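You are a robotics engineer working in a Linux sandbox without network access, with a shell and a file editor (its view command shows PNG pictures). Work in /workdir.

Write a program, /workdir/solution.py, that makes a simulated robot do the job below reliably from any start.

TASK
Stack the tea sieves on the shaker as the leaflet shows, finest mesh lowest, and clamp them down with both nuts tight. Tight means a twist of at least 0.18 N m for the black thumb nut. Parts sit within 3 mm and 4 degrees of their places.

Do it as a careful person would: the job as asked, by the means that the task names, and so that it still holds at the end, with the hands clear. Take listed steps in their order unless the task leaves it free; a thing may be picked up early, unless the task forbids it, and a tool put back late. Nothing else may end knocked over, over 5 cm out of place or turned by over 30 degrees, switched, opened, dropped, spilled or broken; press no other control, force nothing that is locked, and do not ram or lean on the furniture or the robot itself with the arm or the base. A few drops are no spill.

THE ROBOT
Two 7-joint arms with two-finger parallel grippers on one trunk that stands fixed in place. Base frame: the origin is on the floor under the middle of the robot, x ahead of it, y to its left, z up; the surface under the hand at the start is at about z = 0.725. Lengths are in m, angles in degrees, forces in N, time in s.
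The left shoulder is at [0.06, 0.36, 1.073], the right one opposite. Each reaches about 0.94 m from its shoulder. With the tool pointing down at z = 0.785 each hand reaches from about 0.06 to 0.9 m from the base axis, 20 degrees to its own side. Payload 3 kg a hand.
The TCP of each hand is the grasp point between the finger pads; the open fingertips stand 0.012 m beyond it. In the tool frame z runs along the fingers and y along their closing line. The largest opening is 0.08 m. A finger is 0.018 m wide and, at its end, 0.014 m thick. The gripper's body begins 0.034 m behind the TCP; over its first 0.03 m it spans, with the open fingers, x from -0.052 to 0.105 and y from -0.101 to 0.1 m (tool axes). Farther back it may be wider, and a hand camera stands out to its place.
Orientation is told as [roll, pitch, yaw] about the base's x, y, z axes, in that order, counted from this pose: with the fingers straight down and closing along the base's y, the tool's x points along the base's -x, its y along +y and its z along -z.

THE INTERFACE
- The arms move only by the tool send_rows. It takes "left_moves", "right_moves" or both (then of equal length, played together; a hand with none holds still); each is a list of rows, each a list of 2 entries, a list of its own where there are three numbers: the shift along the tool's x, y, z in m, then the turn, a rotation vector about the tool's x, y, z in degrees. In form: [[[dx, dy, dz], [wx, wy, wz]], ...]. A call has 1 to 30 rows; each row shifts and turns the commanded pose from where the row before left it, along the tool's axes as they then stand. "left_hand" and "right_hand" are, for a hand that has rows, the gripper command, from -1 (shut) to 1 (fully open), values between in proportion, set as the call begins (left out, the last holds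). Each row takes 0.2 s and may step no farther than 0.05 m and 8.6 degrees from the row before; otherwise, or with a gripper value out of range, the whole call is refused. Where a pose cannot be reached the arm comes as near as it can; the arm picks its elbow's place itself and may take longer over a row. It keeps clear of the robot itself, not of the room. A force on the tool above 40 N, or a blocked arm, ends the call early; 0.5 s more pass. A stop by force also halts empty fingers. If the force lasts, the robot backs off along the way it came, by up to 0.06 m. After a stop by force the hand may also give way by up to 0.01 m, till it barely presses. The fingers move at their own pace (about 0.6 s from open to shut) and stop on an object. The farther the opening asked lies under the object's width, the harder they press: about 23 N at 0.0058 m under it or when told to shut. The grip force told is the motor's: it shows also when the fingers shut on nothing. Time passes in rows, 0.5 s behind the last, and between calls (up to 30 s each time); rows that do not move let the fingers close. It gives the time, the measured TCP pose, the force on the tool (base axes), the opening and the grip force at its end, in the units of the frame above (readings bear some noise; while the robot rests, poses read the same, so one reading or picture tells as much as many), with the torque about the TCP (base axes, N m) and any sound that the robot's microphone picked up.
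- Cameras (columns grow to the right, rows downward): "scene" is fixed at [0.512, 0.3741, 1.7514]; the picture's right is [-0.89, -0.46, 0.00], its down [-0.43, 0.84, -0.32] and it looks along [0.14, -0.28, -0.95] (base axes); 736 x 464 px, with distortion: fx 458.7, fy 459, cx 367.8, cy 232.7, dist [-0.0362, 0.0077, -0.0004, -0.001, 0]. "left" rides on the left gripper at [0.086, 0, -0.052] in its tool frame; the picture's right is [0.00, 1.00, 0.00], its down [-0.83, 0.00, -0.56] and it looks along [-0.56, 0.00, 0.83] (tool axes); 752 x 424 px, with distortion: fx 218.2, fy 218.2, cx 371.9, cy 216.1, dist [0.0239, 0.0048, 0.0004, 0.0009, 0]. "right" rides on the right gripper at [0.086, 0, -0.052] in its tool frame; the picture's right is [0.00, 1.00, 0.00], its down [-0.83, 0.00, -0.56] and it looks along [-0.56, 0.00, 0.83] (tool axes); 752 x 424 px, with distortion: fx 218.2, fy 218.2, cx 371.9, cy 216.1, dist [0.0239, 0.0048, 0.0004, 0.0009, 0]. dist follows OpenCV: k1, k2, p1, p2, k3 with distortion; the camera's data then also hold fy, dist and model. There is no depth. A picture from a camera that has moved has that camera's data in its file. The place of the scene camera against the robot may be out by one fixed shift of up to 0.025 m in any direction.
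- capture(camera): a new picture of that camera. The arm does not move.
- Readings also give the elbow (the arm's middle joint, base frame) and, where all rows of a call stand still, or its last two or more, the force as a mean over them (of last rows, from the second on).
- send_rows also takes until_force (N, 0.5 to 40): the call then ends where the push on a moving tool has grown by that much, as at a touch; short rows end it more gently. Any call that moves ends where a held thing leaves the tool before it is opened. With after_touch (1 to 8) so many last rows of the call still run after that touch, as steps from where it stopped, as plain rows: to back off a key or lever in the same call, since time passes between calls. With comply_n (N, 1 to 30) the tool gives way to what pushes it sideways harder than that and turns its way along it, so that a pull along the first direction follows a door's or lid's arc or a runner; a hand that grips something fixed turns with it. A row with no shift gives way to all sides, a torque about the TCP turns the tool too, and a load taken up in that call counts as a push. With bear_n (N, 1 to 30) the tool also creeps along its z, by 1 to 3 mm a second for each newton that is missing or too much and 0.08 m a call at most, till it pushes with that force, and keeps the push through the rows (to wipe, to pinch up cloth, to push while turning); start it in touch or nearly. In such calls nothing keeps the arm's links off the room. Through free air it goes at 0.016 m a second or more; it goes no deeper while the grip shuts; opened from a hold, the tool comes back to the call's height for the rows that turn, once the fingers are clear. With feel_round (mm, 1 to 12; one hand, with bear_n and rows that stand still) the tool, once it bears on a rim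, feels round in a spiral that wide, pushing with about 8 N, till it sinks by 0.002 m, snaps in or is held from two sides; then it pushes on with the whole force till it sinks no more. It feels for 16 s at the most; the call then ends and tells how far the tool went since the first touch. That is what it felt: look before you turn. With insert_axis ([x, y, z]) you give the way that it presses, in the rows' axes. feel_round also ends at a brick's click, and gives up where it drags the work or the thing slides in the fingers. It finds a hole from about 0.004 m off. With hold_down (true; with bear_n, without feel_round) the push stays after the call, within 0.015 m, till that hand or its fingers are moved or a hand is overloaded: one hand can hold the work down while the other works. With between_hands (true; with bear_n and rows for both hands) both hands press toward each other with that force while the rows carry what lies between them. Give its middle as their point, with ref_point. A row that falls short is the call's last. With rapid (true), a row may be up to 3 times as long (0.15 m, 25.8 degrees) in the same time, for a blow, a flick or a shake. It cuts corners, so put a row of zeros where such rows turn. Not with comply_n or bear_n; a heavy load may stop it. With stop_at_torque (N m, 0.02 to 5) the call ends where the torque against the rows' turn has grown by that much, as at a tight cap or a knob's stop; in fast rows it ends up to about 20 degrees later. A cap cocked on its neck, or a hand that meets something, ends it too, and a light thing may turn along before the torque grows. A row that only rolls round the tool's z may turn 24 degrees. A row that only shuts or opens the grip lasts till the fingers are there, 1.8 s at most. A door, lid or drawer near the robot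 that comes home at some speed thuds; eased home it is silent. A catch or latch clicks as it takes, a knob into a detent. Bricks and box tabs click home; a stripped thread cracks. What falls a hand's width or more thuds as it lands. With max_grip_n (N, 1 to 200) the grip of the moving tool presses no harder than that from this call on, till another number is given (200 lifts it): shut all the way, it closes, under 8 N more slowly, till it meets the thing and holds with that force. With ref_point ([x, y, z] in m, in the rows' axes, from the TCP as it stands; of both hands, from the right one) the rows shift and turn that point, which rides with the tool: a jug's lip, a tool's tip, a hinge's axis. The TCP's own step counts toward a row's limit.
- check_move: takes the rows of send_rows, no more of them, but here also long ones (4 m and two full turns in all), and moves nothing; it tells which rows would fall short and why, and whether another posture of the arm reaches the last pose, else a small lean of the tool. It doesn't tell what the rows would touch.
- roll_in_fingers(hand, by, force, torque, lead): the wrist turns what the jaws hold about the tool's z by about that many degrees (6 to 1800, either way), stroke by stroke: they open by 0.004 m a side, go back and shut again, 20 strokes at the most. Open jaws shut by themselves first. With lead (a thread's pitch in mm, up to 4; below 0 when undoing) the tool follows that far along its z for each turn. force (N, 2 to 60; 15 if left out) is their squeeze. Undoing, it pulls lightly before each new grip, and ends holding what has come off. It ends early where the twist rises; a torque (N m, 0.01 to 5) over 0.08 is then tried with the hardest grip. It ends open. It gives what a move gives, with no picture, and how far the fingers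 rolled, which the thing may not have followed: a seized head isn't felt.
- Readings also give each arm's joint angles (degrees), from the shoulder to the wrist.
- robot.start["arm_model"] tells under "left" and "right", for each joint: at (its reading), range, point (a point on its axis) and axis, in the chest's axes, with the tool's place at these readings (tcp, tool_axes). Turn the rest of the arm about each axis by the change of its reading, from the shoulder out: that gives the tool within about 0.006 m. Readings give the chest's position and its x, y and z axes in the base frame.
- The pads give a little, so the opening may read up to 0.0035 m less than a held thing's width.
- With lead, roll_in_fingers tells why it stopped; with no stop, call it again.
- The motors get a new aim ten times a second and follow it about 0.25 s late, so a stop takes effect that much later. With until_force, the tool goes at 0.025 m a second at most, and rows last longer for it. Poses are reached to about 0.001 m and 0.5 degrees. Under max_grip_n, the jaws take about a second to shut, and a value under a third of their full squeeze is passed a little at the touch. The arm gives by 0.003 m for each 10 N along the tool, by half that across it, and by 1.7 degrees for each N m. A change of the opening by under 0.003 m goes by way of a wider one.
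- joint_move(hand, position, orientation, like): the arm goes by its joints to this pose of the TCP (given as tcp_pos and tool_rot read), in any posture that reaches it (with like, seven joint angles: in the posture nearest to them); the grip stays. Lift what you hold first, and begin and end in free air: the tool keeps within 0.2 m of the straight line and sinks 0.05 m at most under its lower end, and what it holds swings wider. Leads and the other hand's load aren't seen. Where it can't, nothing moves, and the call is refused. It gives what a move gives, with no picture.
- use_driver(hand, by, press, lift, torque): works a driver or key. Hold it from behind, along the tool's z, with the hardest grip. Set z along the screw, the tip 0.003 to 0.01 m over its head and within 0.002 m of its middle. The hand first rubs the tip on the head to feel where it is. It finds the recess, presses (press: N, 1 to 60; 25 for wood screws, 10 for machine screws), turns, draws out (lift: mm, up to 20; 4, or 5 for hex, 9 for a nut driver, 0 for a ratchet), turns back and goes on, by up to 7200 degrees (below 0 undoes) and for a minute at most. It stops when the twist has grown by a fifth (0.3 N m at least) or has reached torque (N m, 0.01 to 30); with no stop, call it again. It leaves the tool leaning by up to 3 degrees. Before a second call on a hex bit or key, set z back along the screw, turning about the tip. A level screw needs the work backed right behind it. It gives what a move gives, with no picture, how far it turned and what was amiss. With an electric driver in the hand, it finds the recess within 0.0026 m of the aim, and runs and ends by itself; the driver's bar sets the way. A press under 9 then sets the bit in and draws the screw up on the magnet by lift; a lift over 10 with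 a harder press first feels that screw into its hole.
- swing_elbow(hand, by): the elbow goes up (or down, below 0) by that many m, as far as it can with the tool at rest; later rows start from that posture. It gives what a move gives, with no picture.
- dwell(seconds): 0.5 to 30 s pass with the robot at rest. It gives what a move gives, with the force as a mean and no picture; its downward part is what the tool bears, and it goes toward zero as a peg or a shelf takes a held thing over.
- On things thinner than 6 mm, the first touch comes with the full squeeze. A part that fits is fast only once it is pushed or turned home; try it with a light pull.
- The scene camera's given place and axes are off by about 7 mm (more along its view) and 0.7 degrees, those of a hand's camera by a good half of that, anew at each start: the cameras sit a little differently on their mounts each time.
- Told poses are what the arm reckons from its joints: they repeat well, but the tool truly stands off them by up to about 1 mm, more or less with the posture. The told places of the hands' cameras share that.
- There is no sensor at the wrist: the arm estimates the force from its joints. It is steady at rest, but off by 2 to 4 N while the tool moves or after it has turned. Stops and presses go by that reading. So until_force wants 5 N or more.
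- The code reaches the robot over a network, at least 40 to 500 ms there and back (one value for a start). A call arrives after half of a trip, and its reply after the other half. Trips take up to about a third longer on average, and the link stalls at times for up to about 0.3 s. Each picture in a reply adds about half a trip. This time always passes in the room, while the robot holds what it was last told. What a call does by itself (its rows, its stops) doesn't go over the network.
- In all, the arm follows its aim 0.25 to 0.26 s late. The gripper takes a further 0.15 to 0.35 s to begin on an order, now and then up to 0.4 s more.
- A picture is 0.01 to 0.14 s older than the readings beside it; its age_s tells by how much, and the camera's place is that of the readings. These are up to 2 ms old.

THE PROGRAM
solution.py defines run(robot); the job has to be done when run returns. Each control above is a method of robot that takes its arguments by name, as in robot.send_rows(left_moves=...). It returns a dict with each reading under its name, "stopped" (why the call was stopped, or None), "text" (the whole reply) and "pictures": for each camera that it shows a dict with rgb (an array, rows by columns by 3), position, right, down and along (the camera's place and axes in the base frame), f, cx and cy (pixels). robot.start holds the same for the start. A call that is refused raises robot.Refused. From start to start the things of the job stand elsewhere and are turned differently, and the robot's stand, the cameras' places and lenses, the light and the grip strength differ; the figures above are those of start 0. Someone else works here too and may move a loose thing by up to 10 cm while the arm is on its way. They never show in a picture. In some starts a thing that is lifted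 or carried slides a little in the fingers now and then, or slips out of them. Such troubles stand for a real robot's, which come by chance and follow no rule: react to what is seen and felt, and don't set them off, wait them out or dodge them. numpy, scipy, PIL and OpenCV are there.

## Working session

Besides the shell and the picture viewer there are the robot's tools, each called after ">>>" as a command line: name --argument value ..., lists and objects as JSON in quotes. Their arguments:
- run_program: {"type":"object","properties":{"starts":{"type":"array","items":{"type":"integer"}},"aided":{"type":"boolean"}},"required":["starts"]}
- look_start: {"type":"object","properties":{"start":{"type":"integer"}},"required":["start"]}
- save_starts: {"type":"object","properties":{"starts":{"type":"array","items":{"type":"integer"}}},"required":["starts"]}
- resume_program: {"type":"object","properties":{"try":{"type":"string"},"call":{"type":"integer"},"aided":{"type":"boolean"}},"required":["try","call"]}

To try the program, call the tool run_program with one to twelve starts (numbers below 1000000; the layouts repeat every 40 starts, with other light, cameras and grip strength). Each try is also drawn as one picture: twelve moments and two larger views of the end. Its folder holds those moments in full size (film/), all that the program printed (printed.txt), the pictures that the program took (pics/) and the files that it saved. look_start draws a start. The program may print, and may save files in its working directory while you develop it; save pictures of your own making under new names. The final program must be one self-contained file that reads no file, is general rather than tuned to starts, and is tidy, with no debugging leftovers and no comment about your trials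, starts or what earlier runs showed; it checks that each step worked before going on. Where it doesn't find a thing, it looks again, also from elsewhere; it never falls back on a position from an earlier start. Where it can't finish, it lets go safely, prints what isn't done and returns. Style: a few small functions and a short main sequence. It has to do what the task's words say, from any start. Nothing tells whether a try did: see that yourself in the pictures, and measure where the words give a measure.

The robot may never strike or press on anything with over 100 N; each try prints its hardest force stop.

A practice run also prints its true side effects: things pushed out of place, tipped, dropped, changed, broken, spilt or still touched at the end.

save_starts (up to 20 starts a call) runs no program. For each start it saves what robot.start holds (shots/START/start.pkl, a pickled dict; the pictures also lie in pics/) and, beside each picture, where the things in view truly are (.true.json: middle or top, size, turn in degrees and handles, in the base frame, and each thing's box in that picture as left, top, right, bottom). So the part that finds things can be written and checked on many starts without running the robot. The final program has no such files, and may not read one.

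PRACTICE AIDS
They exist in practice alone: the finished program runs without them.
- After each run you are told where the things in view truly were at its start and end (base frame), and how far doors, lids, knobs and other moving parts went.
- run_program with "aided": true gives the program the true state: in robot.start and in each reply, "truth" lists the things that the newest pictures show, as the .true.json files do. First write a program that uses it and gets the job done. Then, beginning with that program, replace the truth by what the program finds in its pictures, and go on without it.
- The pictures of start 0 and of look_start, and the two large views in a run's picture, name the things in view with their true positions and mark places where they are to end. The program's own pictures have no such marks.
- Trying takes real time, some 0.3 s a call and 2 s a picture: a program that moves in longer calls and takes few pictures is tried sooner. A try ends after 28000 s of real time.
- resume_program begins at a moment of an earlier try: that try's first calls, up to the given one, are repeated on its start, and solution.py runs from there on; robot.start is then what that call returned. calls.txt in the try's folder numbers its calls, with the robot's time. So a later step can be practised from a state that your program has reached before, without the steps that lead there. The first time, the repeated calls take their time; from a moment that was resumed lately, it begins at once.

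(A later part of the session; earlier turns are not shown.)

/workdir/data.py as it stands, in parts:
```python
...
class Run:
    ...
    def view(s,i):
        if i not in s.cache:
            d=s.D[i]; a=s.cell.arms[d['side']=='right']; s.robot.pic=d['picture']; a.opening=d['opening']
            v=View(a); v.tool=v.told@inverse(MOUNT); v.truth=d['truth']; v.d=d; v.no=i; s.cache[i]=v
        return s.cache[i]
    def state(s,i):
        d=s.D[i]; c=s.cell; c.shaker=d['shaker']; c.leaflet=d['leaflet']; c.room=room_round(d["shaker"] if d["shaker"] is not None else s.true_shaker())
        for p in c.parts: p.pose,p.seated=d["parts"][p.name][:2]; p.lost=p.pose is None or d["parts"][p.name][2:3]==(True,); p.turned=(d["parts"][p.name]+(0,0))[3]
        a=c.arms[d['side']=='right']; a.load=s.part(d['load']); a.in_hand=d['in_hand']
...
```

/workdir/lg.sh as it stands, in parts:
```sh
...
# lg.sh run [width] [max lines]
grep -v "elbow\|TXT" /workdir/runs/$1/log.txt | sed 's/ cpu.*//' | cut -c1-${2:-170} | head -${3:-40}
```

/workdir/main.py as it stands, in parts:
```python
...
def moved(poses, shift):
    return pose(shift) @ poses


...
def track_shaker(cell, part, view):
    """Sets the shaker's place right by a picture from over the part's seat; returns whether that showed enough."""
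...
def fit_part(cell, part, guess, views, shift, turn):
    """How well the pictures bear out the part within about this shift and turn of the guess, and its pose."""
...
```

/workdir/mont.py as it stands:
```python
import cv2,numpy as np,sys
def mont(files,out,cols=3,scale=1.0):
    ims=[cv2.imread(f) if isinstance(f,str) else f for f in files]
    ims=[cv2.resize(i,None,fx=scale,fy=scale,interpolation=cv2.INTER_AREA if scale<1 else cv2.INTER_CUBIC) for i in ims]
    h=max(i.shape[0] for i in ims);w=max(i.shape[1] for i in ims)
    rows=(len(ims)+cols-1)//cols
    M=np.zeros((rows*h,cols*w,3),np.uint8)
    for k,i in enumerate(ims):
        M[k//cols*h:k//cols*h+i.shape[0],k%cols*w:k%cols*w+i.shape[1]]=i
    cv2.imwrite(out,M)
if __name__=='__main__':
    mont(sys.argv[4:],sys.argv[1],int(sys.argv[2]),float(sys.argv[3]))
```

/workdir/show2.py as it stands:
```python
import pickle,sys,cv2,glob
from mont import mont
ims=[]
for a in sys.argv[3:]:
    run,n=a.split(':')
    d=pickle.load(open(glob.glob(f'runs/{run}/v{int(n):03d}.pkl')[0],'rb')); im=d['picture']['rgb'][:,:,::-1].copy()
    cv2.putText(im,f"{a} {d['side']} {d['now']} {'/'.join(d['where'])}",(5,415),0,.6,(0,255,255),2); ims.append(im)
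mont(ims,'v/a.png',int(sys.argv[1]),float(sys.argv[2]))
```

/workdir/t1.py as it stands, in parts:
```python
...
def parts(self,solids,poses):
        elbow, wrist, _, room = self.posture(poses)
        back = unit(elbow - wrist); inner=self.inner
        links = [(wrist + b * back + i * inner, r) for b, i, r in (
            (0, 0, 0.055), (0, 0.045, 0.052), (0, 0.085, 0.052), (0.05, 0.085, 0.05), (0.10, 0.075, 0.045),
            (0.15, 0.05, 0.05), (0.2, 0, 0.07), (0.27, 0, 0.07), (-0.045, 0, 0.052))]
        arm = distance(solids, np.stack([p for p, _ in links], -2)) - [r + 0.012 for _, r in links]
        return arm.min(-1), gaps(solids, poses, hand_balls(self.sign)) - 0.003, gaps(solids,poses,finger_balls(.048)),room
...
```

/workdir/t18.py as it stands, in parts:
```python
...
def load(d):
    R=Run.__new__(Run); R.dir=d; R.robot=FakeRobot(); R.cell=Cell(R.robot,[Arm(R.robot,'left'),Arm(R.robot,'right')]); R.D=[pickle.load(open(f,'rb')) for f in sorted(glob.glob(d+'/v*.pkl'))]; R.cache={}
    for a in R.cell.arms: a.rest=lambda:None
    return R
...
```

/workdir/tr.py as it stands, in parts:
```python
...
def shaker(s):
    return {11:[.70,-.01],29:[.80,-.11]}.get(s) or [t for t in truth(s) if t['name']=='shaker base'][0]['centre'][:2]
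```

>>> run_program --starts '[362,365,367,373,380,387,390,397,370,379,383,393]'

```text
start 362: the program ran to its end; ended at 942 s after 511 calls; force stops 0; side effects: none; picture: runs/053_start362/film.png
truly, at the start (base frame, m): sieve pan middle [0.625, -0.27, 0.752], turned -90.0 degrees; blue sieve middle [0.77, -0.27, 0.752], turned -90.0 degrees; green sieve middle [0.755, 0.414, 0.751], turned -4.0 degrees; yellow sieve middle [0.582, 0.366, 0.752], turned -7.0 degrees; red sieve middle [0.77, -0.14, 0.752], turned -90.0 degrees; sieve lid middle [0.625, -0.135, 0.747], turned -90.0 degrees; clamp bar middle [0.576, 0.106, 0.738], turned -54.0 degrees; black thumb nut middle [0.787, 0.175, 0.741], turned 153.0 degrees; black thumb nut middle [0.627, 0.252, 0.741], turned 129.0 degrees; shaker base middle [0.75, 0.04, 0.854], turned -90.0 degrees; sieve set board middle [0.7, 0.04, 0.729], turned -90.0 degrees
truly, at the end (base frame, m): sieve pan middle [0.751, 0.04, 0.788], turned -60.0 degrees; blue sieve middle [0.751, 0.04, 0.818], turned -69.0 degrees; green sieve middle [0.75, 0.039, 0.848], turned -48.0 degrees; yellow sieve middle [0.75, 0.04, 0.878], turned -44.0 degrees; red sieve middle [0.75, 0.04, 0.908], turned -81.0 degrees; sieve lid middle [0.75, 0.041, 0.933], turned -69.0 degrees; clamp bar middle [0.751, 0.04, 0.953], turned -90.0 degrees; black thumb nut middle [0.75, -0.036, 0.965], turned -103.0 degrees; black thumb nut middle [0.75, 0.116, 0.966], turned 120.0 degrees
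green sieve: it is not where it was
Done: the sieves are stacked and both nuts are tight.

start 365: the program ran to its end; ended at 793 s after 522 calls; force stops 0; side effects: none; picture: runs/053_start365/film.png
truly, at the start (base frame, m): sieve pan middle [0.423, -0.071, 0.752], turned 1.0 degrees; blue sieve middle [0.62, -0.07, 0.752], turned -90.0 degrees; green sieve middle [0.674, 0.613, 0.749], turned -169.0 degrees; yellow sieve middle [0.526, 0.596, 0.752], turned -14.0 degrees; red sieve middle [0.62, 0.06, 0.752], turned -90.0 degrees; sieve lid middle [0.475, 0.065, 0.747], turned -90.0 degrees; clamp bar middle [0.421, 0.258, 0.738], turned 71.0 degrees; black thumb nut middle [0.628, 0.455, 0.741], turned -101.0 degrees; black thumb nut middle [0.707, 0.277, 0.737], turned 102.0 degrees; shaker base middle [0.6, 0.24, 0.854], turned -90.0 degrees; sieve set board middle [0.55, 0.24, 0.729], turned -90.0 degrees; sieve leaflet middle [0.859, 0.253, 0.858], turned -90.0 degrees; folded teal t-shirt middle [0.574, -0.319, 0.754], turned -89.0 degrees; folded teal t-shirt middle [0.591, -0.314, 0.734], turned -91.0 degrees
truly, at the end (base frame, m): sieve pan middle [0.6, 0.24, 0.788], turned 43.0 degrees; blue sieve middle [0.6, 0.24, 0.818], turned -69.0 degrees; green sieve middle [0.6, 0.24, 0.848], turned 153.0 degrees; yellow sieve middle [0.6, 0.239, 0.878], turned -65.0 degrees; red sieve middle [0.599, 0.239, 0.908], turned -99.0 degrees; sieve lid middle [0.599, 0.239, 0.933], turned -60.0 degrees; clamp bar middle [0.6, 0.24, 0.953], turned -91.0 degrees; black thumb nut middle [0.6, 0.316, 0.966], turned -86.0 degrees; black thumb nut middle [0.599, 0.164, 0.965], turned 137.0 degrees
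Done: the sieves are stacked and both nuts are tight.

start 367: the program ran to its end; ended at 762 s after 500 calls; force stops 0; side effects: none; picture: runs/053_start367/film.png
truly, at the start (base frame, m): sieve pan middle [0.575, -0.37, 0.752], turned -90.0 degrees; blue sieve middle [0.766, -0.37, 0.752], turned -173.0 degrees; green sieve middle [0.744, 0.149, 0.752], turned 159.0 degrees; yellow sieve middle [0.54, 0.335, 0.749], turned -21.0 degrees; red sieve middle [0.72, -0.24, 0.752], turned -90.0 degrees; sieve lid middle [0.575, -0.235, 0.747], turned -90.0 degrees; clamp bar middle [0.541, 0.003, 0.738], turned -126.0 degrees; black thumb nut middle [0.542, -0.12, 0.741], turned -91.0 degrees; black thumb nut middle [0.599, -0.135, 0.741], turned -76.0 degrees; folded teal t-shirt middle [0.674, -0.619, 0.754], turned -89.0 degrees; folded teal t-shirt middle [0.691, -0.614, 0.734], turned -91.0 degrees; shaker base middle [0.7, -0.06, 0.854], turned -90.0 degrees; sieve set board middle [0.65, -0.06, 0.729], turned -90.0 degrees
truly, at the end (base frame, m): sieve pan middle [0.701, -0.059, 0.788], turned -60.0 degrees; blue sieve middle [0.701, -0.06, 0.818], turned -153.0 degrees; green sieve middle [0.702, -0.06, 0.848], turned 139.0 degrees; yellow sieve middle [0.702, -0.06, 0.878], turned -69.0 degrees; red sieve middle [0.702, -0.06, 0.908], turned -79.0 degrees; sieve lid middle [0.701, -0.06, 0.933], turned -80.0 degrees; clamp bar middle [0.7, -0.06, 0.953], turned -91.0 degrees; black thumb nut middle [0.7, 0.016, 0.966], turned -69.0 degrees; black thumb nut middle [0.7, -0.136, 0.965], turned 54.0 degrees
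Done: the sieves are stacked and both nuts are tight.

start 373: the program ran to its end; ended at 939 s after 508 calls; force stops 0; side effects: none; picture: runs/053_start373/film.png
truly, at the start (base frame, m): sieve pan middle [0.575, -0.32, 0.752], turned -90.0 degrees; blue sieve middle [0.72, -0.32, 0.752], turned -90.0 degrees; green sieve middle [0.757, 0.281, 0.752], turned 15.0 degrees; yellow sieve middle [0.542, 0.283, 0.752], turned -169.0 degrees; red sieve middle [0.72, -0.19, 0.752], turned -90.0 degrees; sieve lid middle [0.575, -0.185, 0.747], turned -90.0 degrees; clamp bar middle [0.563, 0.021, 0.738], turned -111.0 degrees; black thumb nut middle [0.731, 0.176, 0.741], turned 43.0 degrees; black thumb nut middle [0.501, 0.158, 0.741], turned 5.0 degrees; folded teal t-shirt middle [0.674, -0.569, 0.754], turned -89.0 degrees; shaker base middle [0.7, -0.01, 0.854], turned -90.0 degrees; folded teal t-shirt middle [0.691, -0.564, 0.734], turned -91.0 degrees; sieve set board middle [0.65, -0.01, 0.729], turned -90.0 degrees
truly, at the end (base frame, m): sieve pan middle [0.701, -0.01, 0.788], turned -62.0 degrees; blue sieve middle [0.701, -0.01, 0.818], turned -68.0 degrees; green sieve middle [0.7, -0.01, 0.848], turned -17.0 degrees; yellow sieve middle [0.701, -0.01, 0.878], turned 170.0 degrees; red sieve middle [0.701, -0.01, 0.908], turned -82.0 degrees; sieve lid middle [0.7, -0.01, 0.933], turned -80.0 degrees; clamp bar middle [0.7, -0.01, 0.953], turned -91.0 degrees; black thumb nut middle [0.701, 0.066, 0.966], turned 34.0 degrees; black thumb nut middle [0.699, -0.086, 0.965], turned 62.0 degrees
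Done: the sieves are stacked and both nuts are tight.

start 380: the program ran to its end; ended at 972 s after 590 calls; force stops 0; side effects: none; picture: runs/053_start380/film.png
truly, at the start (base frame, m): sieve pan middle [0.675, -0.37, 0.752], turned -90.0 degrees; blue sieve middle [0.82, -0.37, 0.752], turned -90.0 degrees; green sieve middle [0.77, 0.32, 0.751], turned 53.0 degrees; yellow sieve middle [0.597, 0.24, 0.752], turned 19.0 degrees; red sieve middle [0.82, -0.24, 0.752], turned -90.0 degrees; sieve lid middle [0.633, -0.239, 0.747], turned 93.0 degrees; clamp bar middle [0.713, 0.119, 0.738], turned 175.0 degrees; black thumb nut middle [0.578, 0.134, 0.733], turned 21.0 degrees; black thumb nut middle [0.564, -0.095, 0.733], turned -1.0 degrees
truly, at the end (base frame, m): sieve pan middle [0.8, -0.059, 0.788], turned -61.0 degrees; blue sieve middle [0.8, -0.059, 0.818], turned -63.0 degrees; green sieve middle [0.8, -0.059, 0.848], turned -107.0 degrees; yellow sieve middle [0.8, -0.06, 0.878], turned -13.0 degrees; red sieve middle [0.8, -0.06, 0.908], turned -82.0 degrees; sieve lid middle [0.801, -0.06, 0.933], turned 103.0 degrees; clamp bar middle [0.801, -0.06, 0.953], turned -90.0 degrees; black thumb nut middle [0.8, 0.016, 0.966], turned -7.0 degrees; black thumb nut middle [0.8, -0.136, 0.965], turned 82.0 degrees
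Done: the sieves are stacked and both nuts are tight.

start 387: the program ran to its end; ended at 767 s after 530 calls; force stops 0; side effects: none; picture: runs/053_start387/film.png
truly, at the start (base frame, m): sieve pan middle [0.575, -0.42, 0.752], turned -90.0 degrees; blue sieve middle [0.72, -0.42, 0.752], turned -90.0 degrees; green sieve middle [0.751, 0.141, 0.752], turned 104.0 degrees; yellow sieve middle [0.743, 0.297, 0.748], turned -45.0 degrees; red sieve middle [0.72, -0.29, 0.752], turned -90.0 degrees; sieve lid middle [0.592, -0.284, 0.747], turned -3.0 degrees; clamp bar middle [0.565, -0.11, 0.738], turned -90.0 degrees; black thumb nut middle [0.492, -0.247, 0.737], turned 61.0 degrees; black thumb nut middle [0.487, -0.038, 0.734], turned 64.0 degrees; sieve set board middle [0.65, -0.11, 0.729], turned -90.0 degrees; shaker base middle [0.7, -0.11, 0.854], turned -90.0 degrees; folded teal t-shirt middle [0.674, -0.669, 0.754], turned -89.0 degrees; folded teal t-shirt middle [0.691, -0.664, 0.734], turned -91.0 degrees
truly, at the end (base frame, m): sieve pan middle [0.7, -0.109, 0.788], turned -59.0 degrees; blue sieve middle [0.7, -0.109, 0.818], turned -68.0 degrees; green sieve middle [0.7, -0.109, 0.848], turned 83.0 degrees; yellow sieve middle [0.7, -0.11, 0.878], turned -87.0 degrees; red sieve middle [0.7, -0.11, 0.908], turned -88.0 degrees; sieve lid middle [0.7, -0.11, 0.933], turned 7.0 degrees; clamp bar middle [0.7, -0.111, 0.953], turned -90.0 degrees; black thumb nut middle [0.7, -0.186, 0.965], turned -30.0 degrees; black thumb nut middle [0.7, -0.034, 0.966], turned 70.0 degrees
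Done: the sieves are stacked and both nuts are tight.

start 390: the program ran to its end; ended at 900 s after 546 calls; force stops 0; side effects: none; picture: runs/053_start390/film.png
truly, at the start (base frame, m): sieve pan middle [0.425, -0.12, 0.752], turned -90.0 degrees; blue sieve middle [0.57, -0.12, 0.752], turned -90.0 degrees; green sieve middle [0.597, 0.535, 0.752], turned -69.0 degrees; yellow sieve middle [0.356, 0.482, 0.752], turned -42.0 degrees; red sieve middle [0.57, 0.01, 0.752], turned -90.0 degrees; sieve lid middle [0.353, 0.012, 0.747], turned -10.0 degrees; clamp bar middle [0.415, 0.19, 0.738], turned -90.0 degrees; black thumb nut middle [0.525, 0.376, 0.741], turned -3.0 degrees; black thumb nut middle [0.66, 0.146, 0.734], turned 57.0 degrees; shaker base middle [0.55, 0.19, 0.854], turned -90.0 degrees; sieve set board middle [0.5, 0.19, 0.729], turned -90.0 degrees
truly, at the end (base frame, m): sieve pan middle [0.551, 0.19, 0.788], turned -66.0 degrees; blue sieve middle [0.551, 0.19, 0.818], turned -70.0 degrees; green sieve middle [0.551, 0.189, 0.848], turned -112.0 degrees; yellow sieve middle [0.551, 0.19, 0.878], turned -81.0 degrees; red sieve middle [0.551, 0.19, 0.908], turned -102.0 degrees; sieve lid middle [0.55, 0.191, 0.933], turned 19.0 degrees; clamp bar middle [0.551, 0.189, 0.953], turned -91.0 degrees; black thumb nut middle [0.551, 0.266, 0.966], turned -3.0 degrees; black thumb nut middle [0.549, 0.114, 0.965], turned 7.0 degrees
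Done: the sieves are stacked and both nuts are tight.

start 397: the program ran to its end; ended at 1060 s after 574 calls; force stops 0; side effects: none; picture: runs/053_start397/film.png
truly, at the start (base frame, m): sieve pan middle [0.618, -0.315, 0.752], turned -101.0 degrees; blue sieve middle [0.82, -0.32, 0.752], turned -90.0 degrees; green sieve middle [0.846, 0.265, 0.752], turned -43.0 degrees; yellow sieve middle [0.61, 0.334, 0.75], turned -141.0 degrees; red sieve middle [0.82, -0.19, 0.752], turned -90.0 degrees; sieve lid middle [0.675, -0.185, 0.747], turned -90.0 degrees; clamp bar middle [0.618, 0.013, 0.738], turned -89.0 degrees; black thumb nut middle [0.629, 0.143, 0.741], turned -153.0 degrees; black thumb nut middle [0.72, 0.184, 0.741], turned 153.0 degrees; sieve set board middle [0.75, -0.01, 0.729], turned -90.0 degrees; shaker base middle [0.8, -0.01, 0.854], turned -90.0 degrees
truly, at the end (base frame, m): sieve pan middle [0.8, -0.009, 0.788], turned -68.0 degrees; blue sieve middle [0.8, -0.01, 0.818], turned -68.0 degrees; green sieve middle [0.801, -0.009, 0.848], turned -66.0 degrees; yellow sieve middle [0.801, -0.01, 0.878], turned 80.0 degrees; red sieve middle [0.801, -0.01, 0.908], turned -69.0 degrees; sieve lid middle [0.801, -0.01, 0.933], turned -80.0 degrees; clamp bar middle [0.801, -0.01, 0.953], turned -90.0 degrees; black thumb nut middle [0.8, -0.086, 0.965], turned -70.0 degrees; black thumb nut middle [0.8, 0.066, 0.966], turned -127.0 degrees
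Done: the sieves are stacked and both nuts are tight.

start 370: the program ran to its end; ended at 770 s after 506 calls; force stops 0; side effects: none; picture: runs/053_start370/film.png
truly, at the start (base frame, m): sieve pan middle [0.575, -0.37, 0.752], turned -90.0 degrees; blue sieve middle [0.72, -0.37, 0.752], turned -90.0 degrees; green sieve middle [0.704, 0.338, 0.749], turned 169.0 degrees; yellow sieve middle [0.543, 0.294, 0.752], turned 60.0 degrees; red sieve middle [0.72, -0.24, 0.752], turned -90.0 degrees; sieve lid middle [0.575, -0.235, 0.747], turned -90.0 degrees; clamp bar middle [0.531, 0.094, 0.738], turned 126.0 degrees; black thumb nut middle [0.487, -0.102, 0.734], turned 123.0 degrees; black thumb nut middle [0.682, 0.162, 0.741], turned 94.0 degrees; shaker base middle [0.7, -0.06, 0.854], turned -90.0 degrees; sieve set board middle [0.65, -0.06, 0.729], turned -90.0 degrees
truly, at the end (base frame, m): sieve pan middle [0.7, -0.059, 0.788], turned -61.0 degrees; blue sieve middle [0.7, -0.059, 0.818], turned -67.0 degrees; green sieve middle [0.7, -0.059, 0.848], turned 128.0 degrees; yellow sieve middle [0.7, -0.06, 0.878], turned 28.0 degrees; red sieve middle [0.7, -0.061, 0.908], turned -80.0 degrees; sieve lid middle [0.7, -0.06, 0.933], turned -80.0 degrees; clamp bar middle [0.7, -0.061, 0.953], turned 90.0 degrees; black thumb nut middle [0.699, -0.136, 0.965], turned -140.0 degrees; black thumb nut middle [0.7, 0.016, 0.966], turned 84.0 degrees
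Done: the sieves are stacked and both nuts are tight.

start 379: the program ran to its end; ended at 809 s after 501 calls; force stops 0; side effects: none; picture: runs/053_start379/film.png
truly, at the start (base frame, m): sieve pan middle [0.525, -0.32, 0.752], turned -90.0 degrees; blue sieve middle [0.67, -0.32, 0.752], turned -90.0 degrees; green sieve middle [0.742, 0.366, 0.749], turned -53.0 degrees; yellow sieve middle [0.531, 0.175, 0.752], turned -24.0 degrees; red sieve middle [0.67, -0.19, 0.752], turned -90.0 degrees; sieve lid middle [0.478, -0.187, 0.747], turned 92.0 degrees; clamp bar middle [0.515, -0.01, 0.738], turned -90.0 degrees; black thumb nut middle [0.465, -0.025, 0.741], turned -92.0 degrees; black thumb nut middle [0.538, 0.276, 0.741], turned -100.0 degrees; shaker base middle [0.65, -0.01, 0.854], turned -90.0 degrees; sieve set board middle [0.6, -0.01, 0.729], turned -90.0 degrees; sieve leaflet middle [0.886, -0.046, 0.858], turned -95.0 degrees
truly, at the end (base frame, m): sieve pan middle [0.651, -0.01, 0.788], turned -60.0 degrees; blue sieve middle [0.651, -0.009, 0.818], turned -69.0 degrees; green sieve middle [0.65, -0.009, 0.848], turned -94.0 degrees; yellow sieve middle [0.65, -0.01, 0.878], turned -34.0 degrees; red sieve middle [0.65, -0.01, 0.908], turned -81.0 degrees; sieve lid middle [0.65, -0.01, 0.933], turned 92.0 degrees; clamp bar middle [0.65, -0.01, 0.953], turned -90.0 degrees; black thumb nut middle [0.65, -0.086, 0.965], turned -19.0 degrees; black thumb nut middle [0.65, 0.066, 0.966], turned -119.0 degrees
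Done: the sieves are stacked and both nuts are tight.

start 383: the program ran to its end; ended at 814 s after 529 calls; force stops 0; side effects: none; picture: runs/053_start383/film.png
truly, at the start (base frame, m): sieve pan middle [0.625, -0.42, 0.752], turned -90.0 degrees; blue sieve middle [0.797, -0.423, 0.752], turned 0.0 degrees; green sieve middle [0.782, 0.245, 0.752], turned -154.0 degrees; yellow sieve middle [0.627, 0.277, 0.75], turned 7.0 degrees; red sieve middle [0.77, -0.29, 0.752], turned -90.0 degrees; sieve lid middle [0.578, -0.271, 0.747], turned -1.0 degrees; clamp bar middle [0.615, -0.11, 0.738], turned -90.0 degrees; black thumb nut middle [0.633, 0.186, 0.741], turned 180.0 degrees; black thumb nut middle [0.516, 0.025, 0.733], turned -146.0 degrees; sieve set board middle [0.7, -0.11, 0.729], turned -90.0 degrees; shaker base middle [0.75, -0.11, 0.854], turned -90.0 degrees
truly, at the end (base frame, m): sieve pan middle [0.75, -0.11, 0.788], turned -60.0 degrees; blue sieve middle [0.75, -0.109, 0.818], turned 30.0 degrees; green sieve middle [0.75, -0.109, 0.848], turned 170.0 degrees; yellow sieve middle [0.75, -0.11, 0.878], turned -142.0 degrees; red sieve middle [0.75, -0.11, 0.908], turned -79.0 degrees; sieve lid middle [0.75, -0.11, 0.933], turned 9.0 degrees; clamp bar middle [0.751, -0.11, 0.953], turned -90.0 degrees; black thumb nut middle [0.75, -0.034, 0.966], turned 170.0 degrees; black thumb nut middle [0.749, -0.186, 0.965], turned -83.0 degrees
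clamp bar: it slipped out of the fingers
Done: the sieves are stacked and both nuts are tight.

start 393: the program ran to its end; ended at 792 s after 508 calls; force stops 0; side effects: none; picture: runs/053_start393/film.png
truly, at the start (base frame, m): sieve pan middle [0.625, -0.42, 0.752], turned -90.0 degrees; blue sieve middle [0.804, -0.421, 0.752], turned 98.0 degrees; green sieve middle [0.786, 0.179, 0.752], turned -31.0 degrees; yellow sieve middle [0.625, 0.274, 0.75], turned 102.0 degrees; red sieve middle [0.77, -0.29, 0.752], turned -90.0 degrees; sieve lid middle [0.602, -0.289, 0.747], turned 169.0 degrees; clamp bar middle [0.622, 0.015, 0.738], turned 73.0 degrees; black thumb nut middle [0.782, 0.029, 0.741], turned 95.0 degrees; black thumb nut middle [0.523, -0.111, 0.733], turned 133.0 degrees; shaker base middle [0.75, -0.11, 0.854], turned -90.0 degrees; sieve set board middle [0.7, -0.11, 0.729], turned -90.0 degrees
truly, at the end (base frame, m): sieve pan middle [0.75, -0.11, 0.788], turned -61.0 degrees; blue sieve middle [0.75, -0.11, 0.818], turned 127.0 degrees; green sieve middle [0.75, -0.11, 0.848], turned -53.0 degrees; yellow sieve middle [0.75, -0.11, 0.878], turned -46.0 degrees; red sieve middle [0.75, -0.11, 0.908], turned -80.0 degrees; sieve lid middle [0.751, -0.11, 0.933], turned 178.0 degrees; clamp bar middle [0.75, -0.111, 0.953], turned 90.0 degrees; black thumb nut middle [0.75, -0.034, 0.966], turned 94.0 degrees; black thumb nut middle [0.75, -0.186, 0.965], turned -148.0 degrees
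clamp bar: it slipped out of the fingers
Done: the sieves are stacked and both nuts are tight.
```

```bash
cd /workdir; for s in 383 393; do echo == $s; grep -v "elbow\|TXT\|felt\|slips\|track_sh" runs/053_start$s/log.txt | sed 's/ cpu.*//' | grep -B5 -A3 "!!" | cut -c1-200 | head -12; done; echo; grep -h "\] pick clamp bar" runs/053_*/log.txt | sed 's/.*opening/opening/; s/ cpu.*//' | tr '\n' ';'; echo; for r in runs/053_*; do echo -n "${r##*start}: "; grep "lean_of" $r/log.txt | sed 's/.*lean_of //; s/\].*/]/' | tr -s ' ' | tr '\n' ' '; echo; done
```

```text
== 383
[53 t100 r164] shove_plan clamp bar r c2.5 t0/0 goal [0.615 0.05  0.732]
[57 t107 r170] spot clamp bar v13 ['lay_ready', 'pick'] 0.71 [ 0.6159 -0.109   0.7317] tilt 0.3 moved [-0.2  0.7  0.5]
[60 t113 r176] go_down short [ 0.9  0.4 -0.8] op 0.0277 F [-0.4  0.   0.3] at [-0.1341  0.0007 -0.0221]
[63 t116 r181] spot clamp bar v14 ['pick', 'check_load'] 0.64 [ 0.6166 -0.109   0.7669] tilt 0.3 moved [ 1.4  0.1 -0.4]
[63 t116 r181] pick clamp bar r c1.5 t0/0 goal [ 0.577 -0.109  0.732] opening 0.0277 rise 0.0065 depth 0.0026
[65 t118 r184] !! it slipped out of the fingers | right off [-0.1 -0.3 -0.8] rot [ 0.1 -0.2 -0. ] F [ 0.4  1.4 -0.2] op 0.0072 room 0.124 None [  5.4  32.3  19.3 120.8 -19.9  29.7 -50.8]
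[66 t119 r185]   STOP send_rows stopped in row 2 (right hand): the held thing left the tool; the commanded pose is now the measured one
[77 t135 r209] sightings clamp bar v15 [([-0.15, -0.0, -0.04], 'steel')]
[84 t153 r223] fallen_fit clamp bar [18, 19] 0.71 [-0.151 -0.    -0.036] [ 0.6    -0.1097  0.7318] tilt 2.1
== 393
[191 t280 r420] spot clamp bar v37 ['pick'] 0.67 [0.6216 0.0159 0.7314] tilt 0.3 moved [-0.6  2.  -0.4]
[194 t284 r425] go_down short [0.3 0.5 0.1] op 0.0277 F [ 0.2 -1.7  0.3] at [-0.128   0.1258 -0.0215]
[197 t286 r429] spot clamp bar v38 ['pick', 'check_load'] 0.68 [0.6215 0.0156 0.767 ] tilt 0.2 moved [ 0.  -0.1  0.2]
[197 t286 r429] pick clamp bar r c1.4 t0/0 goal [ 0.75  -0.109  0.947] opening 0.0277 rise 0.0000 depth 0.0028
[199 t290 r434]   STOP send_rows stopped in row 9 (right hand): the held thing left the tool; the commanded pose is now the measured one
[199 t290 r434] !! it slipped out of the fingers | right off [  7.8  27.4 -36.3] rot [ 0.6 -0.5 -2.8] F [ 0.5 -0.1 -1.1] op 0.0000 room 0.199 stopped in row 9 (right hand): the held thing left the too
[210 t306 r460] sightings clamp bar v39 [([-0.16, 0.11, -0.04], 'steel')]
[217 t326 r477] fallen_fit clamp bar [42, 43] 0.77 [-0.16   0.11  -0.036] [0.59   0.0002 0.7315] tilt 0.2
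[221 t331 r482] spot clamp bar v44 ['pick'] 0.73 [0.5902 0.0004 0.7316] tilt 0.3 moved [0.2 0.3 0.1]

opening 0.0275 rise 0.0000 depth 0.0029;opening 0.0278 rise 0.0000 depth 0.0021;opening 0.0275 rise 0.0000 depth 0.0026;opening 0.0277 rise 0.0000 depth 0.0030;opening 0.0273 rise 0.0000 depth 0.0056;opening 0.0278 rise 0.0065 depth 0.0023;opening 0.0278 rise 0.0000 depth 0.0021;opening 0.0275 rise 0.0000 depth 0.0033;opening 0.0277 rise 0.0065 depth 0.0026;opening 0.0274 rise 0.0000 depth 0.0048;opening 0.0278 rise 0.0065 depth 0.0024;opening 0.0278 rise 0.0000 depth 0.0032;opening 0.0278 rise 0.0065 depth 0.0034;opening 0.0278 rise 0.0000 depth 0.0031;opening 0.0277 rise 0.0000 depth 0.0028;opening 0.0277 rise 0.0000 depth 0.0028;opening 0.0276 rise 0.0000 depth 0.0048;
362: left [0.22 1.2497 0. ] 
365: left [1.4921 1.6936 0. ] left [-0.6149 -0.3982 0. ] 
367: right [ 1.4109 -0.5789 -0. ] right [ 0.2279 -0.2082 -0. ] 
370: right [ 0.8238 -0.38 0. ] 
373: right [ 1.9012 -0.0656 -0. ] right [ 0.339 0.0661 -0. ] 
379: right [-0.0433 0.1317 -0. ] 
380: right [ 0.3544 -0.4582 0. ] 
383: right [ 0.7832 -0.0153 0. ] 
387: right [-0.6343 -0.217 -0. ] 
390: left [ 0. 0. -0.] 
393: right [ 0. 0. -0.] 
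397: right [ 0.8359 -0.0297 0. ] 
```

```bash
cd /workdir; for s in 390 393 379 362; do grep -B1 "lean_of" runs/053_start$s/log.txt | cut -c1-110; done; python3 - <<'E'
import glob,pickle,os
ids=[]
for s in (390,393,379,362):
    for f in sorted(glob.glob(f'runs/053_start{s}/v0[4-9]*.pkl')):
        if 'lean_of' in pickle.load(open(f,'rb'))['where']: ids.append(f'053_start{s}:{int(f[-7:-4])}'); break
print(ids); os.system('python3 show2.py 2 0.8 '+' '.join(ids))
E
```

```text
[405 t680 r1225] track_shaker 0.00 [0.5503 0.1883] 0.20 cpu 0.0
[405 t680 r1225] lean_of left [ 0.  0. -0.] 0.64  cpu 0.1
[389 t624 r1068] track_shaker 0.00 [ 0.7495 -0.1096] -0.02 cpu 0.0
[389 t624 r1068] lean_of right [ 0.  0. -0.] 0.72  cpu 0.1
[384 t636 r1129] track_shaker 0.65 [ 0.6498 -0.0105] 0.13 cpu 0.1
[384 t636 r1129] lean_of right [-0.0433  0.1317 -0.    ] 0.69  cpu 0.1
[386 t723 r1235] track_shaker 0.61 [0.7503 0.039 ] 0.12 cpu 0.1
[386 t723 r1235] lean_of left [0.22   1.2497 0.    ] 0.67  cpu 0.1
['053_start390:61', '053_start393:60', '053_start379:57', '053_start362:59']
```

View /workdir/v/a.png

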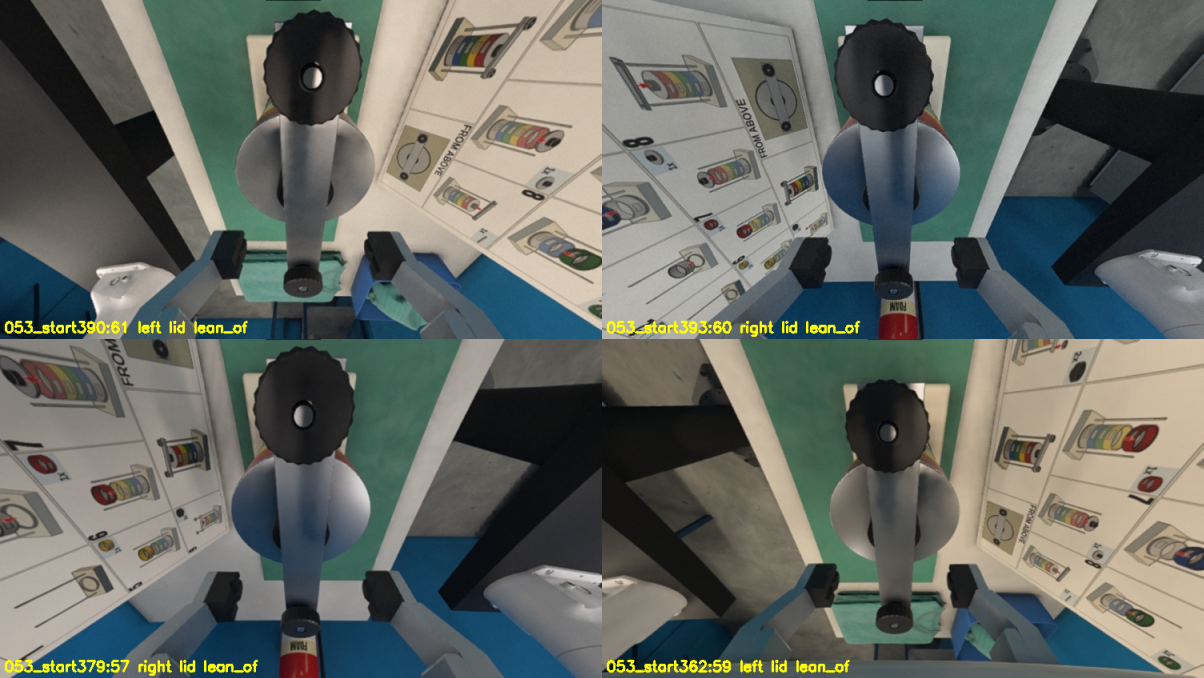

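```bash
cd /workdir; cat > t31.py <<'E'
from data import *
import main
ms=main.measure; N=[]
def m2(*a):
    r=ms(*a); N.append(len(r[0])); return r
main.measure=m2
ft=main.fit
for name in [r.split('/')[-1] for r in sorted(glob.glob('runs/053_*'))]:
    R=Run(name)
    for a in R.cell.arms: a.camera_fix=[d['fix'] for d in R.D if d['side']==a.side][-1]
    i=[i for i,d in enumerate(R.D) if 'lean_of' in d['where']][-1]; o=[]
    for dx,dy in ((0,0),(.001,-.0015),(-.001,.0015)):
        R.state(i); c=R.cell; v=R.view(i); c.shaker=moved(c.shaker,(dx,dy,0)); S=[]
        def f2(*a,**k):
            if 'fewest' in k: k['fewest']=40
            r=ft(*a,**k); S.append(r[1]); return r
        main.fit=f2; N.clear()
        ok=track_shaker(c,c.parts[6],v); n=N[0]; lid=c.parts[5]
        s,at=fit_part(c,lid,c.shaker@lid.seat,[v],.002,.3)
        o.append('n%d %.2f %s'%(n,S[0],((at-c.shaker@lid.seat)[:2,3]*1e3).round(1)))
    print(name[-3:],' | '.join(o))
E
OMP_NUM_THREADS=1 python3 t31.py
```

```text
362 n94 0.61 [0.2 1.2] | n93 0.61 [0.2 1.3] | n74 0.61 [0.3 1.2]
365 n89 0.80 [-0.6 -0.4] | n92 0.80 [-0.6 -0.4] | n90 0.80 [-0.6 -0.4]
367 n73 0.65 [ 0.2 -0.2] | n74 0.66 [ 0.3 -0.2] | n74 0.65 [ 0.3 -0.3]
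370 n79 0.70 [ 0.8 -0.4] | n78 0.70 [ 0.8 -0.4] | n78 0.70 [ 0.8 -0.4]
373 n76 0.63 [0.3 0.1] | n73 0.64 [0.3 0.1] | n74 0.63 [0.4 0. ]
379 n75 0.65 [-0.   0.1] | n74 0.66 [-0.1  0.1] | n75 0.66 [-0.   0.1]
380 n137 0.68 [ 0.4 -0.5] | n139 0.68 [ 0.3 -0.4] | n137 0.68 [ 0.4 -0.5]
383 n78 0.71 [ 0.8 -0. ] | n80 0.72 [ 0.8 -0. ] | n78 0.72 [ 0.8 -0. ]
387 n77 0.69 [-0.6 -0.2] | n78 0.69 [-0.6 -0.2] | n90 0.69 [-0.6 -0.3]
390 n67 0.62 [0.6 1.5] | n66 0.63 [0.6 1.6] | n67 0.63 [0.6 1.6]
393 n68 0.67 [0.7 0.3] | n67 0.67 [0.7 0.3] | n70 0.67 [0.7 0.3]
397 n134 0.77 [ 0.8 -0. ] | n131 0.77 [ 0.8 -0.2] | n135 0.77 [0.8 0.1]
```

```bash
cd /workdir; ls; grep -n "fewest" src/*.py; cat build.sh; wc -l src/*.py main.py
```

```text
__pycache__
base.py
build.sh
bundle.py
cal1.py
case.txt
corr6.npy
data.py
dev.py
drift.py
good_029.py
kin.py
lf.py
lg.sh
m1.txt
m2.txt
main.py
main_old.py
mc.py
meas.py
meas2.py
mon.log
mont.py
pics
runs
s1.new
s1.txt
s2.new
s2.txt
shots
show.py
show2.py
sim.py
slips.py
solution.py
src
src_v1
src_v2
src_v3
src_v4
src_v5
st.py
start0
sup.py
t1.py
t10.py
t11.py
t12.py
t13.py
t14.py
t15.py
t16.py
t17.py
t18.py
t19.py
t2.py
t20.py
t21.py
t22.py
t23.py
t24.py
t25.py
t26.py
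t27.py
t28.py
t29.py
t3.py
t30.py
t31.py
t4.py
t5.py
t6.py
t7.py
t8.py
t9.py
tr.py
v
vis.py
wrapper.py
src/e_view.py:160:def fit(views, shapes, solids, placing, spread, fewest=12):
src/e_view.py:168:        if len(rates) < fewest:
src/f_see.py:81:                              (shift, shift, 0.001, 0.2, 0.2, turn), fewest=70)
#!/bin/bash
cd /workdir && cat src/[a-z]_*.py > main.py && python3 -c "import main"
    74 src/a_geom.py
   142 src/b_world.py
   143 src/c_arm.py
   253 src/d_plan.py
   172 src/e_view.py
   197 src/f_see.py
   500 src/g_act.py
  1481 main.py
  2962 total
```

```bash
cd /workdir; cat src/f_see.py; sed -n 150,172p src/e_view.py
```

```text
# ---------------------------------------------------------------- finding things

GRID = 0.002
BORNE_OUT = 0.3
BY_SUPPORT = itemgetter(0)


def nudged(at, params, pivot=0.0):
    """The pose shifted along its own axes, and turned about a point this far up its z."""
    return at @ pose(pivot * UP + params[:3], params[3:6]) @ pose(-pivot * UP)


def slid(at, params):
    """The pose shifted and turned in the level."""
    return pose(at[:3, 3] + (params[0], params[1], 0), params[2] * UP) @ pose(-at[:3, 3]) @ at


def plan_of(view, points):
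    """The picture laid out on a level grid of points: its edges' doubled directions, and where it tells anything."""
    flat = points.reshape(-1, 3)
    gx, gy = slopes_of(sample(view.image, view.pixels(points, view.camera)), 0.8)
    seen = view.shows(flat) & (unit(view.camera[:3, 3] - flat)[:, 2] > 0.5)
    seen = cv2.erode(seen.reshape(points.shape[:2]).astype(np.float32), np.ones((3, 3)))
    xx, yy, xy = (gx * gx).sum(2), (gy * gy).sum(2), (gx * gy).sum(2)
    return np.dstack([xx - yy, 2 * xy, xx + yy + 0.03 ** 2]) * (seen / (xx + yy + 0.03 ** 2))[..., None]


def candidates(views, shape, foot, level, corner, size, turns, count):
    """The likeliest places of a shape that stands at this height, by those of its edges that lie at this level."""
    x, y = np.meshgrid(*(np.arange(low, low + extent, GRID) for low, extent in zip(corner, size)))
    plan = sum(plan_of(view, np.dstack([x, y, np.full(x.shape, foot + level)])) for view in views)
    plan = cv2.GaussianBlur(plan[..., :2] / (plan[..., 2:] + 0.3), (0, 0), 1.0)
    points, ways = outline(shape, 5 * UP, GRID)
    keep, scores = (np.abs(points[:, 2] - level) < 0.006) & (ways[:, 2] == 0), []
    for turn in spun(turns):
        columns, rows = np.rint(apply(turn, points[keep])[:, :2] / GRID).astype(int).T + 65
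        dx, dy = apply(turn, ways[keep])[:, :2].T
        kernel = np.zeros((131, 131, 2), np.float32)
        np.add.at(kernel, (rows, columns), np.c_[dy * dy - dx * dx, -2 * dx * dy])
        scores.append(sum(cv2.filter2D(plan[..., i].copy(), -1, kernel[..., i], borderType=cv2.BORDER_CONSTANT) for i in (0, 1)))
    best, which = np.max(scores, 0), np.argmax(scores, 0)
    peaks = np.argwhere(best == maximum_filter(best, 15))
    peaks = peaks[np.argsort(-best[tuple(peaks.T)])[:count]]
    return [pose((x[i, j], y[i, j], foot), UP * turns[which[i, j]]) for i, j in peaks]


def find_shaker(views):
    """The bare shaker's pose, from the picture that shows it best, or None."""
    def fitted(view, guess):
        params, support = fit([view], [(np.eye(4), SHAKER_SHAPE)], shaker_solids,
                              lambda view, p: inverse(slid(guess, p)) @ view.camera, (0.008, 0.008, 4))
        return support, slid(guess, params)

    fits = [fitted(view, guess) for view in views
            for guess in candidates([view], SHAKER_SHAPE, BASE_Z, 0.002, (0.2, -0.6), (0.9, 1.3), np.arange(-40, 41, 8), 2)]
    support, at = max(fits, key=BY_SUPPORT)
    return at if support > BORNE_OUT else None


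def calibrate(cell, arm, views):
    """Finds how the arm's camera sits on its mount, and the shaker's place, from pictures of the bare shaker."""
    for _ in range(2):
        params, support = fit(views, [(np.eye(4), SHAKER_SHAPE)], shaker_solids,
                              lambda view, p: inverse(slid(cell.shaker, p[6:])) @ view.camera @ pose(p[:3], p[3:6]),
                              (0.005, 0.005, 0.009, 0.5, 0.5, 0.5, 0.008, 0.008, 1.5))
        arm.camera_fix, cell.shaker = arm.camera_fix @ pose(params[:3], params[3:6]), slid(cell.shaker, params[6:])
    return support


def track_shaker(cell, part, view):
    """Sets the shaker's place right by a picture from over the part's seat; returns whether that showed enough."""
    if np.linalg.norm((part.pose - cell.shaker @ part.seat)[:2, 3]) > 0.03:
        return False
    under = [other for other in cell.parts if other.seated] if part.kind in (SIEVE, LID) else []
    shapes = [(np.eye(4), SHAKER_SHAPE)] + [(other.place, other.kind.shape) for other in under]
    for shift, turn, enough in ((0.0012, 0.25, 0.45), (0.006, 1.5, 0.55)):
        params, support = fit([view], shapes, lambda at: cell.things(shaker=at),
                              lambda view, p: inverse(nudged(cell.shaker, p, part.seat[2, 3])) @ view.camera,
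                              (shift, shift, 0.001, 0.2, 0.2, turn), fewest=70)
        if support > enough:
            cell.shaker = nudged(cell.shaker, params * (1, 1, 0, 0, 0, 1))
            return True
    return False


def find_leaflet(cell, views):
    """The leaflet leans on its stand behind the shaker; where it can't be made out, it is taken to be as near as can be."""
    def stand(offset):
        return pose((*(cell.shaker[:2, 3] + offset), 0.857)) @ spun(35, (0, 1, 0))

    def fitted(guess):
        params, support = fit(views, [(np.eye(4), LEAFLET_SHAPE)], lambda at: shaker_solids(cell.shaker),
                              lambda view, p: inverse(slid(guess, p)) @ view.camera, (0.025, 0.04, 9))
        return support, slid(guess, params)

    support, at = max((fitted(stand((0.265, aside))) for aside in (-0.06, 0.02, 0.1)), key=BY_SUPPORT)
    return at if support > 0.25 else stand((0.22, 0.02))


def fit_part(cell, part, guess, views, shift, turn):
    """How well the pictures bear out the part within about this shift and turn of the guess, and its pose."""
    kind, others = part.kind, cell.things(part)
    pivot, spread = kind.solids[0][0], (shift, shift, 0.7 * shift, turn if kind.is_round else turn / 4, turn, 0.1 if kind.is_round else 3)
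    params, support = fit(views, [(np.eye(4), kind.shape)], lambda at: others + solids_of(kind, at),
                          lambda view, p: inverse(nudged(guess, p, pivot)) @ view.camera, spread)
    return support, nudged(guess, params, pivot)


def resting_fit(cell, part, guess, views, shift, turn):
    """As fit_part, but it counts against a pose if the part would hover there with no hand holding it."""
    support, at = fit_part(cell, part, guess, views, shift, turn)
    if all(arm.load is not part for arm in cell.arms):
        hover = gaps(cell.room + cell.things(part), at, np.vstack([balls_of(part.kind), np.zeros(4)]))
        support -= np.interp(hover, (0.003, 0.009), (0, 0.12))
    return support, at


def best_fit(cell, part, guess, views, shift, tilts):
    """As resting_fit, but a poor fit is tried again from these tilts."""
    best = resting_fit(cell, part, guess, views, shift, 5)
    for tilt in tilts:
        if best[0] < 0.62:
            tilted = nudged(guess, (0, 0, 0, *tilt, 0), part.kind.solids[0][0])
            support, at = resting_fit(cell, part, tilted, views, shift, min(0.6 * np.abs(tilt).max(), 17))
            best = max(best, (support - 0.03, at), key=BY_SUPPORT)
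    return best


def fallen_fit(cell, part, guess, views):
    """As best_fit, however the part is tilted. An upturned nut fits upright nearly as well, but not the other way round."""
    best = (0, guess)
    for tilts in (part.kind.tilts + ON_EDGE * (part.kind is NUT), part.kind.tilts):
        best = max(best, best_fit(cell, part, best[1], views, 0.01, all_ways(15, 32) + tilts), key=BY_SUPPORT)
    if part.kind is NUT:
        support, at = resting_fit(cell, part, nudged(best[1], (0, 0, 0, 180, 0, 0), NUT.solids[0][0]), views, 0.004, 10)
        best = max(best, (support + 0.04 * (tilt_of(at) > 150), at), key=BY_SUPPORT)
    return best


def spot(cell, part, guess, views):
    """The part's pose from near pictures, or None if it does not lie about as guessed."""
    support, at = best_fit(cell, part, guess, views, 0.004, part.kind.tilts)
    return at if support > 0.36 else None


def best_views(cell, views, point):
    """The pictures that show the point from nearest and steepest."""
    seeing = [view for view in views if view.shows(point[None], cell.things())[0]]
    return sorted(seeing, key=lambda view: np.sum((view.camera[:3, 3] - point) ** 2) / (view.camera[2, 3] - point[2]))[:4]


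def colour_of(kind, at, views):
    """The name of the colour that a part of this kind shows at this pose."""
    points = apply(at, spun(np.arange(0, 360, 6))[:, :3, :3] @ kind.patch)
    colours = np.vstack([sample(view.image ** 2 - 0.05, view.pixels(points, view.camera)[None])[0, view.shows(points)] for view in views])
    hue, saturation, value = cv2.cvtColor(np.median(colours, 0)[None, None], cv2.COLOR_RGB2HSV)[0, 0] if len(colours) else (0, 0, 1)
    if kind in (LID, NUT) and value < 0.48:
        return "black"
    return min(HUES, key=lambda name: abs((HUES[name] - hue + 180) % 360 - 180)) if saturation > 0.3 else "steel"


def could_lie(cell, kind, at):
    """Whether a part of this kind would rest on something at this pose, and not stick in anything."""
    core, balls = at[:3, 3] + max(kind.solids)[0] * at[:3, 2], balls_of(kind)
    behind = [(cell.leaflet @ pose((0.05, 0, 0)), np.array([0.06, 0.21, 0.16]))]
    return (distance(cell.things() + behind, core) > -0.002 and gaps(shaker_solids(cell.shaker)[:2], at, balls) > -0.008
            and gaps(cell.room + cell.things(), at, balls) < 0.015)


def sightings(cell, part, views, heights=(0,), ledges=()):
    """The pose and colour of all that the pictures show in the part's shape: this high over the table, or on ledges of the shaker."""
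    kind, middle, found = part.kind, cell.shaker[:2, 3], []
    level, turns = kind.shape.circles[0][2], [0] if kind.is_round else np.arange(0, 180, 5)
    guesses = [guess for height in heights
               for guess in candidates(views, kind.shape, BOARD_Z - 0.002 + height, level, middle - (0.34, 0.6), (0.66, 1.28), turns, 8)]
    for ledge in ledges:
        guesses += candidates(views, kind.shape, ledge, level, middle - (0.14, 0.17), (0.28, 0.34), turns, 3)
    for guess in guesses:
        seeing = best_views(cell, views, guess[:3, 3] + level * UP)
        support, at = fit_part(cell, part, guess, seeing, 0.005, 15 if kind is NUT else 7)
        if support > BORNE_OUT and could_lie(cell, kind, at):
            found.append((support, at, colour_of(kind, at, seeing)))
    found.sort(key=BY_SUPPORT, reverse=True)
    return [(at, colour) for i, (_, at, colour) in enumerate(found)
            if all(np.linalg.norm((at - better)[:3, 3]) > 0.025 or colour != other for _, better, other in found[:i])]


def find_parts(cell, views):
    """Finds those of the parts that the pictures show."""
    for kind in (LID, SIEVE, BAR, NUT):
        wanted = [part for part in cell.parts if part.kind is kind]
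        for at, colour in sightings(cell, wanted[0], views):
            part = next((part for part in wanted if part.lost and part.colour == colour), None)
            if part and could_lie(cell, kind, at):
                part.pose, part.lost = at, False
    step, near = np.zeros(len(start)), np.abs(OFFSETS) < 8
    for blur in np.geomspace(1.6, 0.6, 10):
        weights = profiles[:, near] * np.exp(-0.5 * ((OFFSETS[near] - (rates @ step)[:, None]) / blur) ** 2)
        found = weights.sum(1)
        pull = (rates.T * np.minimum(found, 1)) * min(1, 60 / len(rates)) / 0.5 ** 2
        step = np.linalg.solve(pull @ rates + np.eye(len(step)), pull @ (weights @ OFFSETS[near] / (found + 1e-9)) - start)
    close = np.exp(-0.5 * (OFFSETS[near] - (rates @ step)[:, None]) ** 2)
    return step, (profiles[:, near] * close).max(1).sum() / (len(rates) + 5)


def fit(views, shapes, solids, placing, spread, fewest=12):
    """Parameters, each about as large as its spread, that lay the shapes on the pictures' edges; and how well they do.

    placing(view, parameters) is the camera's pose in the shapes' frame; solids(pose of that frame) may hide edges.
    """
    spread, scaled, support = np.array(spread, float), np.zeros(len(spread)), 0
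    for blur in (2.0, 1.2, None, None):
        rates, profiles = measure(views, shapes, solids, placing, scaled * spread, spread)
        if len(rates) < fewest:
            return scaled * spread, 0
        step, support = (widest_fit(rates, profiles, scaled, blur), 0) if blur else nearest_fit(rates, profiles, scaled)
        scaled += step
    return scaled * spread, support
```

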